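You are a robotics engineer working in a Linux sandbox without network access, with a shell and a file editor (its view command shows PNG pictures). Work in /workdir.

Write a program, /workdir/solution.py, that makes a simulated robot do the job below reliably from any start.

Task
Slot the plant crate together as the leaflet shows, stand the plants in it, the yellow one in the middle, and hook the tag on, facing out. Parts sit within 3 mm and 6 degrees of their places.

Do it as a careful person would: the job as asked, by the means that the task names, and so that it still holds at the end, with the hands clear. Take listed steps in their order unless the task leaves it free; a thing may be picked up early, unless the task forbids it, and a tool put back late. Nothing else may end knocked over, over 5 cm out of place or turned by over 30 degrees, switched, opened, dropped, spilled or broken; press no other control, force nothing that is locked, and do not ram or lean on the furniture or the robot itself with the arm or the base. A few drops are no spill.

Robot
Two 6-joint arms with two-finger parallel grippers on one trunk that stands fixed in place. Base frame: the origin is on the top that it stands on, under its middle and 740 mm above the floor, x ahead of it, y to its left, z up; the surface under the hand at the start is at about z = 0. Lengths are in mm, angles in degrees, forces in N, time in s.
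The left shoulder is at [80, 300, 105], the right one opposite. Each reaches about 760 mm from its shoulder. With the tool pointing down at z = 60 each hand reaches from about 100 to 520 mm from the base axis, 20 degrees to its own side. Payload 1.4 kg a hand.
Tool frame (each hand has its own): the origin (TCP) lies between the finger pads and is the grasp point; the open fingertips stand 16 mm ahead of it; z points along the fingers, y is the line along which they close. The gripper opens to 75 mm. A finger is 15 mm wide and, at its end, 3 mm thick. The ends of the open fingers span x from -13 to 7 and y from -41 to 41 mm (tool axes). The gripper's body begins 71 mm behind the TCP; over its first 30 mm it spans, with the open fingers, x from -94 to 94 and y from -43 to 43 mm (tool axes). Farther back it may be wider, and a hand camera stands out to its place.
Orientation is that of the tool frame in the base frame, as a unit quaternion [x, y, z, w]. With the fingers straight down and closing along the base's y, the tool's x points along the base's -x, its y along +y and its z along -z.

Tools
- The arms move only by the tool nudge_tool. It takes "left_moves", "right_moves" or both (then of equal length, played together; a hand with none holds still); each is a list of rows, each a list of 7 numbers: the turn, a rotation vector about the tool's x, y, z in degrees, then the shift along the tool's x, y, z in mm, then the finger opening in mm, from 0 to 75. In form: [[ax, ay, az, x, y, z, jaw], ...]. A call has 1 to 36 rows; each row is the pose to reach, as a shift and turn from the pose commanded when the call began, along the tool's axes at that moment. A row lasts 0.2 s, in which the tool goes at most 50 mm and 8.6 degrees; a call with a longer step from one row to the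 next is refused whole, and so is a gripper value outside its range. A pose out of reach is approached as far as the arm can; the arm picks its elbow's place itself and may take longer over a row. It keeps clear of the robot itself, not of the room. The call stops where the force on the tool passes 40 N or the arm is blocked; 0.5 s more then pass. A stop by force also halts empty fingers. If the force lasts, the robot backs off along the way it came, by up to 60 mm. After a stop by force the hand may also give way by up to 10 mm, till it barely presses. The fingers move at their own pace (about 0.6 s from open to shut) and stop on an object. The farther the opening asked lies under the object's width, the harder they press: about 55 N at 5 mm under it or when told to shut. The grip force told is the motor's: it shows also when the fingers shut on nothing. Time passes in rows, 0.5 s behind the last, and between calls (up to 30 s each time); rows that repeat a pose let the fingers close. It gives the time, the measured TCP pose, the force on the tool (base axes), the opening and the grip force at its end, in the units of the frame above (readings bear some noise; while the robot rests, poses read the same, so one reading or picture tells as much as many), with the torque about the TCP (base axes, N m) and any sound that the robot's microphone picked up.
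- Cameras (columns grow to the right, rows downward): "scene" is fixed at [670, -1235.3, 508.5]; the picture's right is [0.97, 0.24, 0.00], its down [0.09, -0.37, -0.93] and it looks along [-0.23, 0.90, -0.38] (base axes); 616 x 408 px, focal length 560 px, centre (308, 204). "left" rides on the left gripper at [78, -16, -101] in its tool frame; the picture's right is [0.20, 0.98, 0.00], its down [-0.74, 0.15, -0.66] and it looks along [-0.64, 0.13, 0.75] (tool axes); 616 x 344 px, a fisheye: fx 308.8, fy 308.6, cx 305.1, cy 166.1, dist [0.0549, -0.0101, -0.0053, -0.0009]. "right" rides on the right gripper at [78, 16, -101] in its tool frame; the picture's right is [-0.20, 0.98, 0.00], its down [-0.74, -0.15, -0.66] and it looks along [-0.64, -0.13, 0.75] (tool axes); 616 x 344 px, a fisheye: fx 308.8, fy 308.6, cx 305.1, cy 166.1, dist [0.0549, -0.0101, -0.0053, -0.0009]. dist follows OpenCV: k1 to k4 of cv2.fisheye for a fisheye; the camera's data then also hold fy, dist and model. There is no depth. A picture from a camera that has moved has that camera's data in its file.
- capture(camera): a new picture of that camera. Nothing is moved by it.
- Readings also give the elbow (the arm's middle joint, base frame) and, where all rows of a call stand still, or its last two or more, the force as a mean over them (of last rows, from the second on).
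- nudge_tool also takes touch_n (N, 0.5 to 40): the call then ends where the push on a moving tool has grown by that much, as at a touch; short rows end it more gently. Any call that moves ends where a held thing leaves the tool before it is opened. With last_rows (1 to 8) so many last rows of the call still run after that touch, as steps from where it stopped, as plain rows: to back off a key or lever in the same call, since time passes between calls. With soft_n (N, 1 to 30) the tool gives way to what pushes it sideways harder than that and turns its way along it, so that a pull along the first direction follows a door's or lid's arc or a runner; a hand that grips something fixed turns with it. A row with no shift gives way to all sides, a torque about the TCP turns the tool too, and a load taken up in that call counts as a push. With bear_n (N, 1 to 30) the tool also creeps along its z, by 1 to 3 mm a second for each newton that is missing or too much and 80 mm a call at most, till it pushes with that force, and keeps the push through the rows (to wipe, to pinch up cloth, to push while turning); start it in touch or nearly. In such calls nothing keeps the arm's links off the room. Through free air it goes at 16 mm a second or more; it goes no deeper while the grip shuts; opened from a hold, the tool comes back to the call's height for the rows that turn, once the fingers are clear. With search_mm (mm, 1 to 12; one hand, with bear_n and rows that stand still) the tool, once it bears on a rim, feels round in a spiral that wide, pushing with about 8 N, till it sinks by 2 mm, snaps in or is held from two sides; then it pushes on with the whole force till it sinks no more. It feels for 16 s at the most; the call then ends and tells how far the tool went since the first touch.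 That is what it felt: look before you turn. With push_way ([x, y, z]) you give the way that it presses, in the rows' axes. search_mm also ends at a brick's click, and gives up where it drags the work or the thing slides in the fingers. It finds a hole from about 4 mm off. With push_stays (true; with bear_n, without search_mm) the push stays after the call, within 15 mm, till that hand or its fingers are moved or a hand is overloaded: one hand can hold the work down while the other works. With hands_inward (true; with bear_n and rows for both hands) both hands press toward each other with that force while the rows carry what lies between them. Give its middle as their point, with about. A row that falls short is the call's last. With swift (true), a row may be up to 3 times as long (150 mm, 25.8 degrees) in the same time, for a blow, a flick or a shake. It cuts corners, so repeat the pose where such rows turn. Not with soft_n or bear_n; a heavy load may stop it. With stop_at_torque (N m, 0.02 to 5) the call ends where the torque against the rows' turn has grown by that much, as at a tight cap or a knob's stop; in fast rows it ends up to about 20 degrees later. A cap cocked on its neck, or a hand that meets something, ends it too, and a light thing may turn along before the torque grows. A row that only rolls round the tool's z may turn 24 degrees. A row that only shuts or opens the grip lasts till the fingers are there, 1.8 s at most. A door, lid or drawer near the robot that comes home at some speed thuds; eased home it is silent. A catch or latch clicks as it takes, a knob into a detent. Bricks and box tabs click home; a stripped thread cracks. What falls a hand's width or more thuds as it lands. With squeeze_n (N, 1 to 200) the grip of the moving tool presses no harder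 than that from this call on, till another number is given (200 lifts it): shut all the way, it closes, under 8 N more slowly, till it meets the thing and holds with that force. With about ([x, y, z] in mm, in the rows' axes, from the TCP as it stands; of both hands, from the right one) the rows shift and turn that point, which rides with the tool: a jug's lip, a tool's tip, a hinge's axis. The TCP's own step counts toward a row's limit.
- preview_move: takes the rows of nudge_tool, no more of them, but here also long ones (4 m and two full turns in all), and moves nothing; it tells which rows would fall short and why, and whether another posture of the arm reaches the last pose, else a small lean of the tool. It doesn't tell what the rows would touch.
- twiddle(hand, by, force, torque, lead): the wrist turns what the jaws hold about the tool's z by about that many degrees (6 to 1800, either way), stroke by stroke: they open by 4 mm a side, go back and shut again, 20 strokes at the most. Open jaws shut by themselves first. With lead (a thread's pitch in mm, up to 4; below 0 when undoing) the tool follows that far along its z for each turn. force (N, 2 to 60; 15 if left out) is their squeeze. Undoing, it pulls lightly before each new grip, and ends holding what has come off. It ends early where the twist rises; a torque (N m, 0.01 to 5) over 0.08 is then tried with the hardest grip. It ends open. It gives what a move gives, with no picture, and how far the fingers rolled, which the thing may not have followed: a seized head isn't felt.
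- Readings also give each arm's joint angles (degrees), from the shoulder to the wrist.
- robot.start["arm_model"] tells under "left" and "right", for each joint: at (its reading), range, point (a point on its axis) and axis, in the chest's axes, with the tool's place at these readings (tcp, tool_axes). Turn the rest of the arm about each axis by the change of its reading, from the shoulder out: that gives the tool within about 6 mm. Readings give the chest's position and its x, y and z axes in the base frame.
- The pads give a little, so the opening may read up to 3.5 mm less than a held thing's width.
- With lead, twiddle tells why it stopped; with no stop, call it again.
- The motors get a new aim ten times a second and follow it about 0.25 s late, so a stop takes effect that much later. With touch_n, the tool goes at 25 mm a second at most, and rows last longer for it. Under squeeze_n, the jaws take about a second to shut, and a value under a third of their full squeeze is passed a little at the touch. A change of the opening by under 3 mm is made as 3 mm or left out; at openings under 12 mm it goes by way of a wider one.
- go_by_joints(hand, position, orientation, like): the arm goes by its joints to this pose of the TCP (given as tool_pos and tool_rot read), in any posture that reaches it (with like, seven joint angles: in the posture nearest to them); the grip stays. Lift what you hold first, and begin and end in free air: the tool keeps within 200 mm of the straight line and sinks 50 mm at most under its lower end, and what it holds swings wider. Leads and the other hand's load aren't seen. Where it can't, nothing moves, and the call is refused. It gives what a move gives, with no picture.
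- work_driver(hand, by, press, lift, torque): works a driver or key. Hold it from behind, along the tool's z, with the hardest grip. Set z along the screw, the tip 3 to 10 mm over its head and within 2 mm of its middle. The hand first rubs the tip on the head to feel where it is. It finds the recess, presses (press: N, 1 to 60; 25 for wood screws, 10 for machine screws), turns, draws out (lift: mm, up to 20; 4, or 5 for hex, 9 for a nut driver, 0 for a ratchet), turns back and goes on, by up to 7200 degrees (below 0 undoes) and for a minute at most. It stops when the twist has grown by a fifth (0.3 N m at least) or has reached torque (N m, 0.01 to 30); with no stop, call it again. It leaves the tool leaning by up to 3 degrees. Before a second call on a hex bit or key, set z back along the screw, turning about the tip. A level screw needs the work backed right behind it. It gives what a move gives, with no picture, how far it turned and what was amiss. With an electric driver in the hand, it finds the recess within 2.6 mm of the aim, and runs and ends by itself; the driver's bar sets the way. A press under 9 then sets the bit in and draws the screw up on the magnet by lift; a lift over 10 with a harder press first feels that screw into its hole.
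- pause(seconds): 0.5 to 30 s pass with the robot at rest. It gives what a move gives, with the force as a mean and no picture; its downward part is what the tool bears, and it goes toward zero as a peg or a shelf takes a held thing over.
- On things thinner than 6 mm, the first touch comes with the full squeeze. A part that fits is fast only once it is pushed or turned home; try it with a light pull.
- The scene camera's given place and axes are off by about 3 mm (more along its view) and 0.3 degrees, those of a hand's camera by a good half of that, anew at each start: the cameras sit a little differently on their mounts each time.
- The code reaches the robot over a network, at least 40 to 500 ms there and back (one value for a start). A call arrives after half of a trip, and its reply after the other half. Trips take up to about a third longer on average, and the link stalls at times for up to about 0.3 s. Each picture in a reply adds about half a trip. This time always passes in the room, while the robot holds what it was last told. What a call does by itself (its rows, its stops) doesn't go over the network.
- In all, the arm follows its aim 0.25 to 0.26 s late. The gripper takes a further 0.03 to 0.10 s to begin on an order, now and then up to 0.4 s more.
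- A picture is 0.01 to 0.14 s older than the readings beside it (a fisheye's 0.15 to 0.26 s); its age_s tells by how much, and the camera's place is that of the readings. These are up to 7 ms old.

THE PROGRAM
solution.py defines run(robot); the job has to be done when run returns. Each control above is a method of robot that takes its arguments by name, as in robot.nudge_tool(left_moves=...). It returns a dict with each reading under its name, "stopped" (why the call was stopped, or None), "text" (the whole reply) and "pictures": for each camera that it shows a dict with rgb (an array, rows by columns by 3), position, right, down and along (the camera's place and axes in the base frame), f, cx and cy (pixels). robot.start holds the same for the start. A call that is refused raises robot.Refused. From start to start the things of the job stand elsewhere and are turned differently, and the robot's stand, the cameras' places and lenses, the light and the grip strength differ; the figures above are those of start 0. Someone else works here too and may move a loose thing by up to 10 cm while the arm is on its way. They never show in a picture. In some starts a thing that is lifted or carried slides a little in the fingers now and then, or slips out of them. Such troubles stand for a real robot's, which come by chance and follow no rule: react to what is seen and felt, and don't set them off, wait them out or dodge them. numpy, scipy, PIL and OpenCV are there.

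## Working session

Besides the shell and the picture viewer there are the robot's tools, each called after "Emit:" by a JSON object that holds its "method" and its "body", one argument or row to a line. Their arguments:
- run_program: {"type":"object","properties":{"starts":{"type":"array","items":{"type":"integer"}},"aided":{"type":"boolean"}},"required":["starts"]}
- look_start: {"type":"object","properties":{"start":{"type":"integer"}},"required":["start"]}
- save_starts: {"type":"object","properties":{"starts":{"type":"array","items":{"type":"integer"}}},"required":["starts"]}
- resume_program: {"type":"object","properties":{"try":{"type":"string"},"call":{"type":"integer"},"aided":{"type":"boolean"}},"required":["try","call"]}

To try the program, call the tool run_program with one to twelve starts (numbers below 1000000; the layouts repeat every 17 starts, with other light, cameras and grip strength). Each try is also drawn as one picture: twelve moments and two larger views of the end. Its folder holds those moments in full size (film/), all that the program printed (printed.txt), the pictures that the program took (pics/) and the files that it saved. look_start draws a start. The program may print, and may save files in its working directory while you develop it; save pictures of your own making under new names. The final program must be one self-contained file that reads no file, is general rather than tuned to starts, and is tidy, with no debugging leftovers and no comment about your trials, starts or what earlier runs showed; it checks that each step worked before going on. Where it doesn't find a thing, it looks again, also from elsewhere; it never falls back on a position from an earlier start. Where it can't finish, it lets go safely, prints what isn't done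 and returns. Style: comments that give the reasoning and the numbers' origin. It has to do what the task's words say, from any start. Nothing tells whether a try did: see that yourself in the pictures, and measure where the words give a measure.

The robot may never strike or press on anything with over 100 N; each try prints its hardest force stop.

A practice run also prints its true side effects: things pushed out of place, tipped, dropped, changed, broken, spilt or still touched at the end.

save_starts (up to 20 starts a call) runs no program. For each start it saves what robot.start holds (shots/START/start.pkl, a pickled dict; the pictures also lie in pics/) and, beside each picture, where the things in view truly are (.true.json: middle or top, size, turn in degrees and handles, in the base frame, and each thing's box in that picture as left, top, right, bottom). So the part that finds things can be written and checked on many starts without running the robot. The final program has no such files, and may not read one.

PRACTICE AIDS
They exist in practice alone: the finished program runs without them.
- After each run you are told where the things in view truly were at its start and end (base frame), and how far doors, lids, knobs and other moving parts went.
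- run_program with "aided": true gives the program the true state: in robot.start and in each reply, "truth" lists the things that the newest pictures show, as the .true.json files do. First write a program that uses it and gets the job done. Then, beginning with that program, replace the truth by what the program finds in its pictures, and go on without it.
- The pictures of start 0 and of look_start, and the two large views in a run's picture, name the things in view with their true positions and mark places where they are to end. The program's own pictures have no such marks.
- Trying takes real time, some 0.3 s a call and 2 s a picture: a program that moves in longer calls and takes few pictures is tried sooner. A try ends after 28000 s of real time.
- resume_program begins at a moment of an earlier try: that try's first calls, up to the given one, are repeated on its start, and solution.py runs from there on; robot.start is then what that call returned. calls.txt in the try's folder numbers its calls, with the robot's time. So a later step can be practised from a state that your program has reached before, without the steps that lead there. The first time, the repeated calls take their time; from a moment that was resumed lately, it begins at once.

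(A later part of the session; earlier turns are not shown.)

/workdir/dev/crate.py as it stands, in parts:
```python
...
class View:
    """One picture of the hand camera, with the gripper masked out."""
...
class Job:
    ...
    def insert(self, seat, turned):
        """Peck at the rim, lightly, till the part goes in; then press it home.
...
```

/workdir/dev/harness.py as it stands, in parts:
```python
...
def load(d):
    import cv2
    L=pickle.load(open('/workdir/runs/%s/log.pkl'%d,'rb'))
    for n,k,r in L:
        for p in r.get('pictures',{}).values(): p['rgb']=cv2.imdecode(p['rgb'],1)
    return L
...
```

View /workdir/v/a.png

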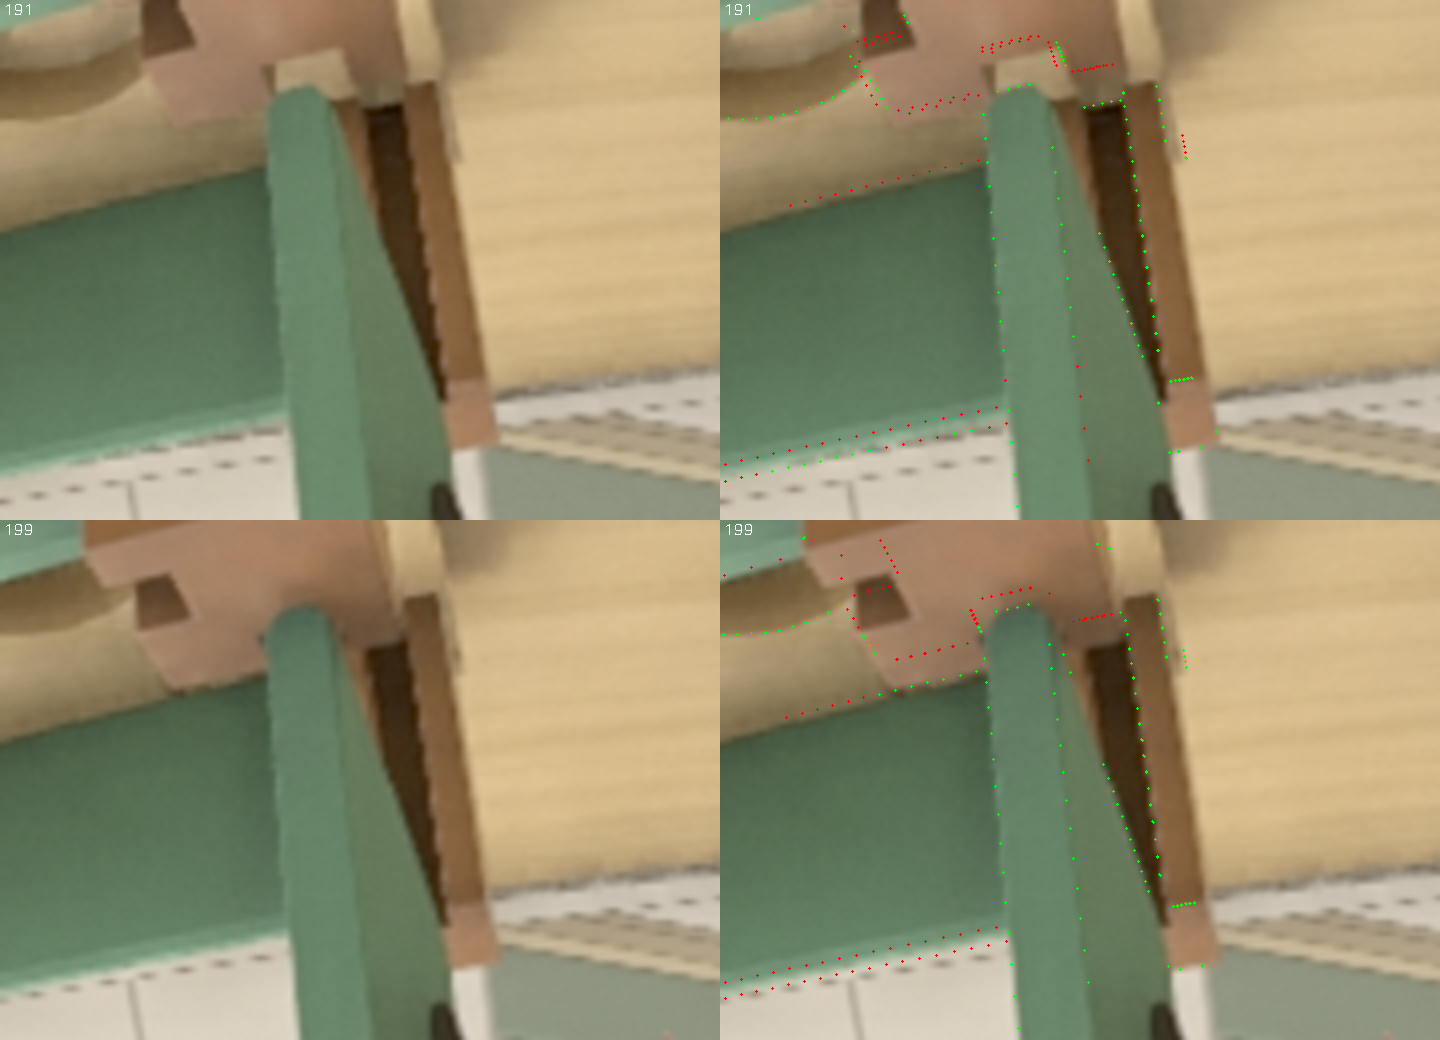

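```bash
cd /workdir && python3 dev/ov.py 009_start0 a.png 3 1 crop=0,0,420,170 gain=1.4 189 191
```

```text
(no output)
```

View /workdir/v/a.png

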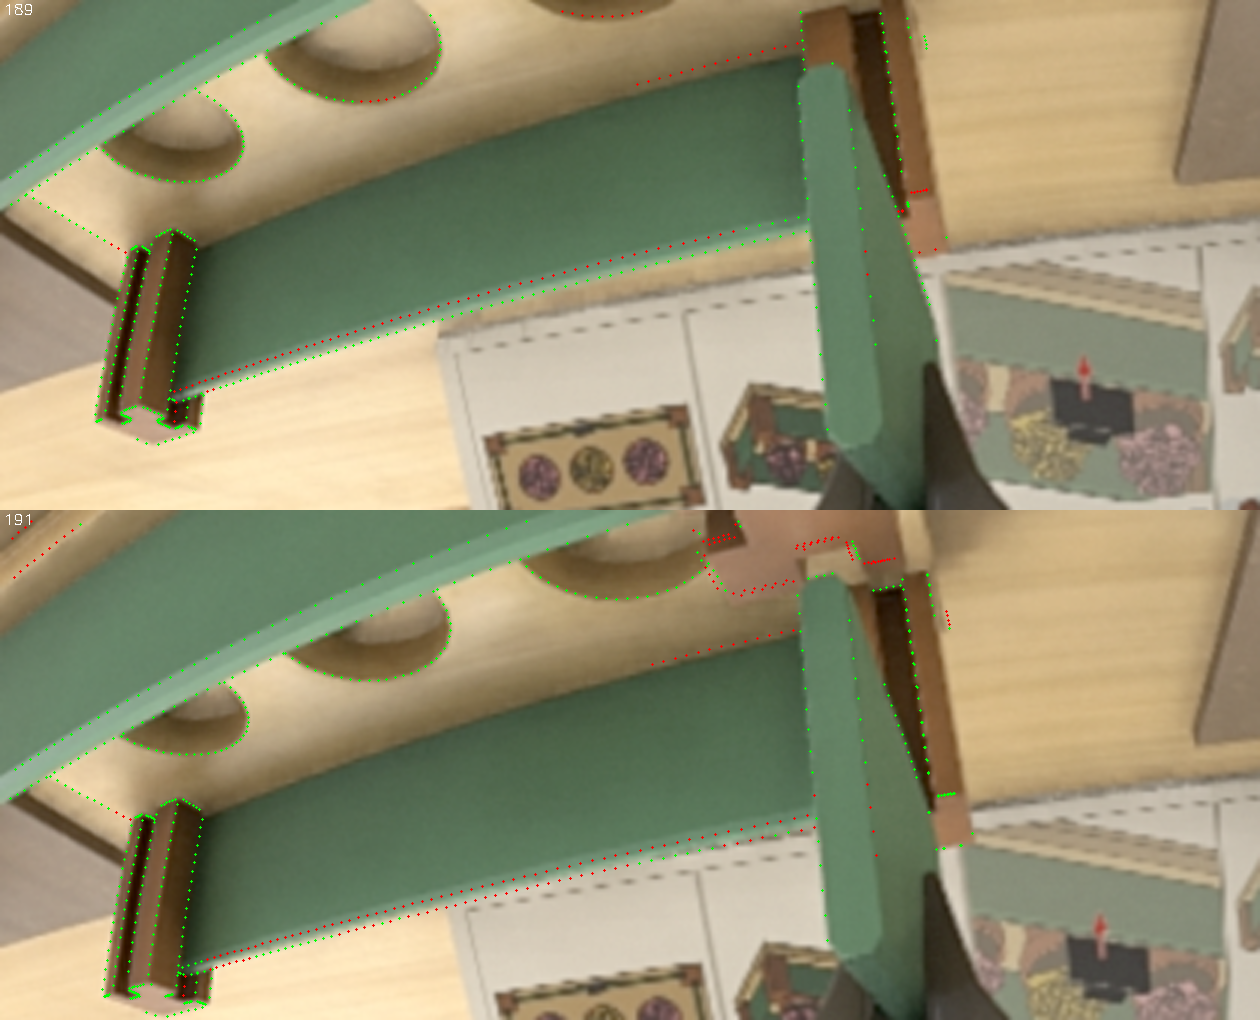

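```bash
cd /workdir && python3 - <<'E'
import json,glob
for f in glob.glob('shots/0/pics/*scene*.true.json'):
    for t in json.load(open(f)) if isinstance(json.load(open(f)),list) else json.load(open(f))['things']: print({k:v for k,v in t.items() if k!='box'})
E
python3 - <<'E'
import sys; sys.path.insert(0,'/workdir/dev')
import crate as C, pickle,cv2,numpy as np
L=pickle.load(open('/workdir/runs/009_start0/log.pkl','rb'))
ims=[]
for c,w in ((189,5),(139,5),(51,23.2)):
    p=L[c][2]['pictures']['right']; p=dict(p,rgb=cv2.imdecode(p['rgb'],1)); v=C.View(p,w)
    im=(255*(p['rgb'][:,:,::-1]/255.)**.6).astype(np.uint8)
    x0,y0,x1,y1=(250,10,370,230)
    im=cv2.resize(im[y0:y1,x0:x1],None,fx=4,fy=4,interpolation=cv2.INTER_CUBIC)
    m=cv2.resize(v.free[y0:y1,x0:x1],None,fx=4,fy=4,interpolation=cv2.INTER_NEAREST)
    cs,_=cv2.findContours(1-m,cv2.RETR_LIST,cv2.CHAIN_APPROX_NONE); im=np.ascontiguousarray(im); cv2.drawContours(im,cs,-1,(0,0,255),1); ims.append(im)
cv2.imwrite('/workdir/v/a.png',np.hstack(ims))
E
```

```text
{'name': 'crate floor', 'centre': [467.0, -282.0, 10.0], 'size': [252.0, 118.0, 20.0], 'yaw': -39.0, 'tilt': 0, 'foot_top_z': [0.0, 20.0]}
{'name': 'grooved corner post', 'centre': [91.0, -97.0, 44.0], 'size': [24.0, 24.0, 69.0], 'yaw': -41.0, 'tilt': 0, 'foot_top_z': [9.0, 78.0]}
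{'name': 'grooved corner post', 'centre': [130.0, -131.0, 44.0], 'size': [24.0, 24.0, 69.0], 'yaw': 49.0, 'tilt': 0, 'foot_top_z': [9.0, 78.0]}
{'name': 'grooved corner post', 'centre': [169.0, -165.0, 44.0], 'size': [24.0, 24.0, 69.0], 'yaw': 49.0, 'tilt': 0, 'foot_top_z': [9.0, 78.0]}
{'name': 'grooved corner post', 'centre': [209.0, -199.0, 44.0], 'size': [24.0, 24.0, 69.0], 'yaw': -41.0, 'tilt': 0, 'foot_top_z': [9.0, 78.0]}
{'name': 'long slat', 'centre': [301.0, 26.0, 33.0], 'size': [210.0, 6.0, 50.0], 'yaw': -41.0, 'tilt': 0, 'foot_top_z': [8.0, 58.0]}
{'name': 'long slat', 'centre': [261.0, -19.0, 33.0], 'size': [210.0, 6.0, 50.0], 'yaw': -41.0, 'tilt': 0, 'foot_top_z': [8.0, 58.0]}
{'name': 'end slat', 'centre': [165.0, -42.0, 33.0], 'size': [76.0, 6.0, 50.0], 'yaw': -41.0, 'tilt': 0, 'foot_top_z': [8.0, 58.0]}
{'name': 'end slat', 'centre': [253.0, -118.0, 33.0], 'size': [76.0, 6.0, 50.0], 'yaw': -41.0, 'tilt': 0, 'foot_top_z': [8.0, 58.0]}
{'name': 'pink dwarf dianthus', 'centre': [603.0, -474.0, 54.0], 'size': [53.0, 53.0, 91.0], 'yaw': 44.0, 'tilt': 0, 'foot_top_z': [8.0, 99.0]}
{'name': 'yellow dwarf dianthus', 'centre': [700.0, -548.0, 54.0], 'size': [53.0, 53.0, 91.0], 'yaw': 114.0, 'tilt': 0, 'foot_top_z': [8.0, 99.0]}
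{'name': 'pink dwarf dianthus', 'centre': [710.0, -442.0, 54.0], 'size': [53.0, 53.0, 91.0], 'yaw': -176.0, 'tilt': 0, 'foot_top_z': [8.0, 99.0]}
{'name': 'chalk tag', 'centre': [579.0, -580.0, 34.0], 'size': [50.0, 14.0, 34.0], 'yaw': -46.0, 'tilt': 1, 'foot_top_z': [17.0, 51.0]}
{'name': 'plant crate leaflet', 'centre': [563.0, 4.0, 133.0], 'size': [420.0, 193.0, 265.0], 'yaw': -45.0, 'tilt': 0, 'foot_top_z': [0.0, 265.0]}
{'name': 'crate timber board', 'centre': [222.0, -65.0, 10.0], 'size': [240.0, 300.0, 20.0], 'yaw': -41.0, 'tilt': 0, 'foot_top_z': [0.0, 20.0]}
```

View /workdir/v/a.png

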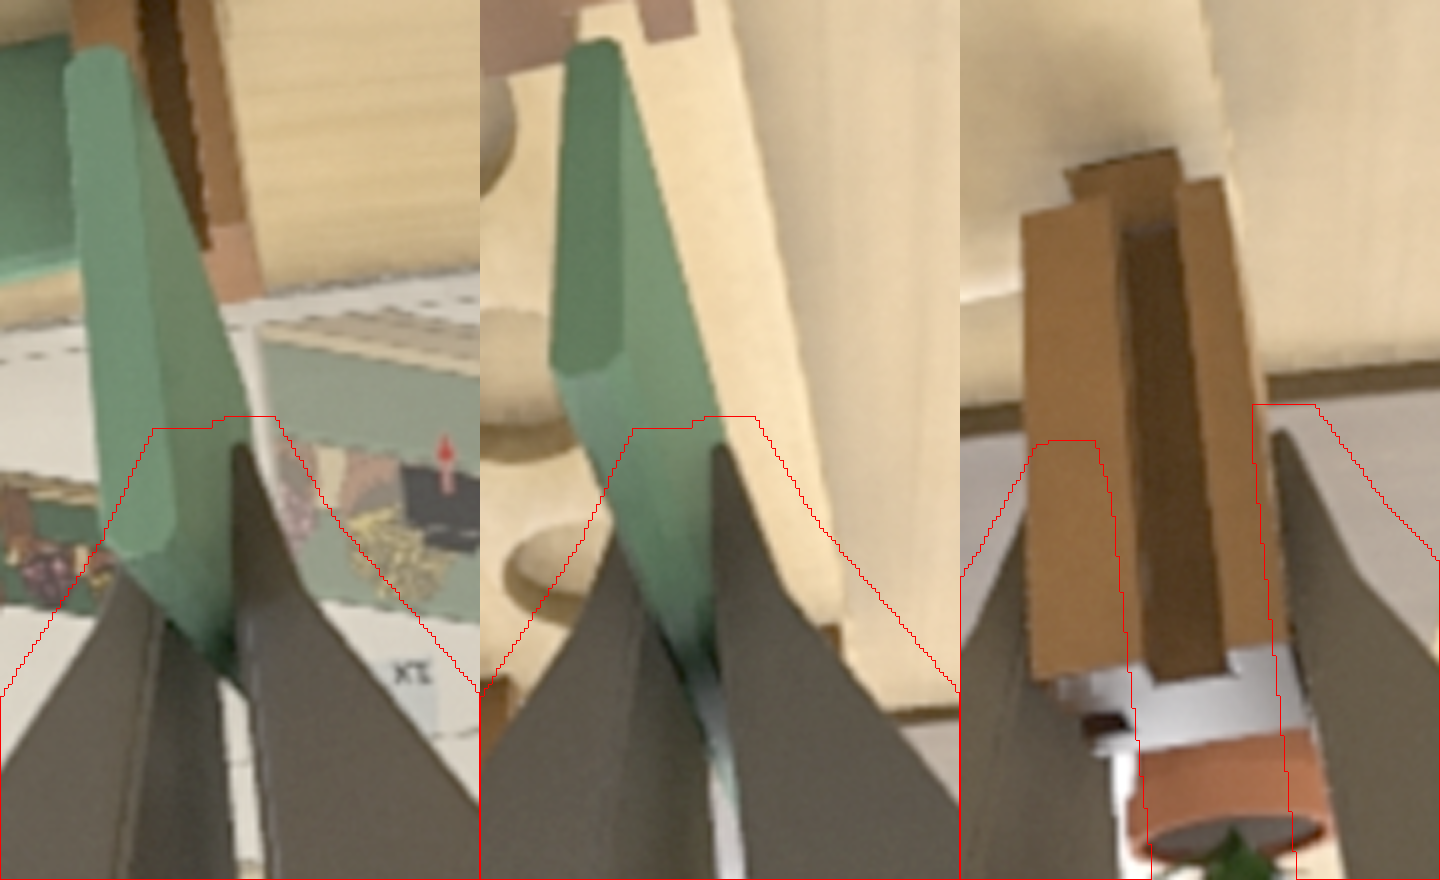

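```bash
cd /workdir && python3 dev/ov.py 009_start0 a.png 0.7 3 raw 3 5 7 9 11 13 15 17 19; python3 - <<'E'
import pickle
OV=pickle.load(open('/workdir/runs/009_start0/ov.pkl','rb'))
print([(n,len(p),round(s,2)) for n,p,f,s in OV if n<40])
E
```

```text
[(19, 1333, np.float64(0.32)), (19, 1344, np.float64(0.44)), (19, 1447, np.float64(0.31)), (19, 1337, np.float64(0.29)), (19, 1282, np.float64(0.41)), (19, 1278, np.float64(0.32)), (19, 1430, np.float64(0.33)), (19, 1345, np.float64(0.44)), (19, 911, np.float64(0.26)), (19, 758, np.float64(0.26)), (38, 1516, np.float64(0.32)), (38, 1354, np.float64(0.33)), (38, 1483, np.float64(0.28)), (38, 1311, np.float64(0.34)), (38, 1279, np.float64(0.35)), (38, 1128, np.float64(0.38)), (38, 1627, np.float64(0.31)), (38, 1423, np.float64(0.27)), (38, 902, np.float64(0.67)), (38, 918, np.float64(0.79)), (38, 675, np.float64(0.9)), (38, 660, np.float64(0.95)), (38, 580, np.float64(0.38)), (38, 531, np.float64(0.45)), (38, 558, np.float64(0.38)), (38, 533, np.float64(0.42)), (38, 550, np.float64(0.37)), (38, 576, np.float64(0.4)), (38, 560, np.float64(0.41)), (38, 559, np.float64(0.43)), (38, 508, np.float64(0.84)), (38, 458, np.float64(0.79)), (38, 480, np.float64(0.65)), (38, 425, np.float64(0.63)), (38, 224, np.float64(0.25)), (38, 126, np.float64(0.25)), (38, 423, np.float64(0.43)), (38, 537, np.float64(0.39)), (38, 587, np.float64(0.42)), (38, 516, np.float64(0.4)), (38, 98, np.float64(0.58)), (38, 100, np.float64(0.69)), (38, 98, np.float64(0.61)), (38, 96, np.float64(0.63)), (38, 76, np.float64(0.68)), (38, 78, np.float64(0.66)), (38, 94, np.float64(0.78)), (38, 95, np.float64(0.67)), (38, 74, np.float64(0.71)), (38, 74, np.float64(0.76)), (38, 95, np.float64(0.65)), (38, 95, np.float64(0.6)), (38, 98, np.float64(0.58)), (38, 95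, np.float64(0.67)), (38, 78, np.float64(0.52)), (38, 75, np.float64(0.78)), (38, 98, np.float64(0.61)), (38, 76, np.float64(0.51))]
```

View /workdir/v/a.png

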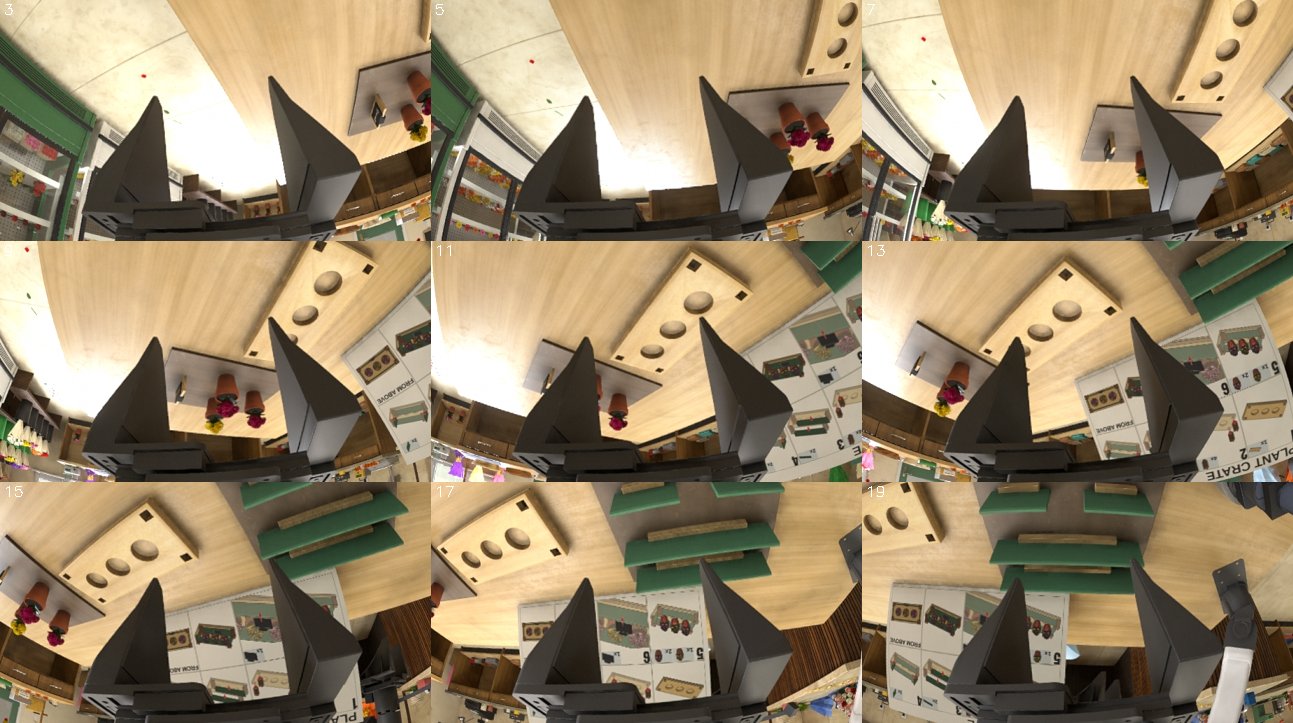

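```bash
cd /workdir && python3 dev/ov.py 009_start0 a.png 3 2 crop=190,0,420,170 raw 53 73 97 118
```

```text
(no output)
```

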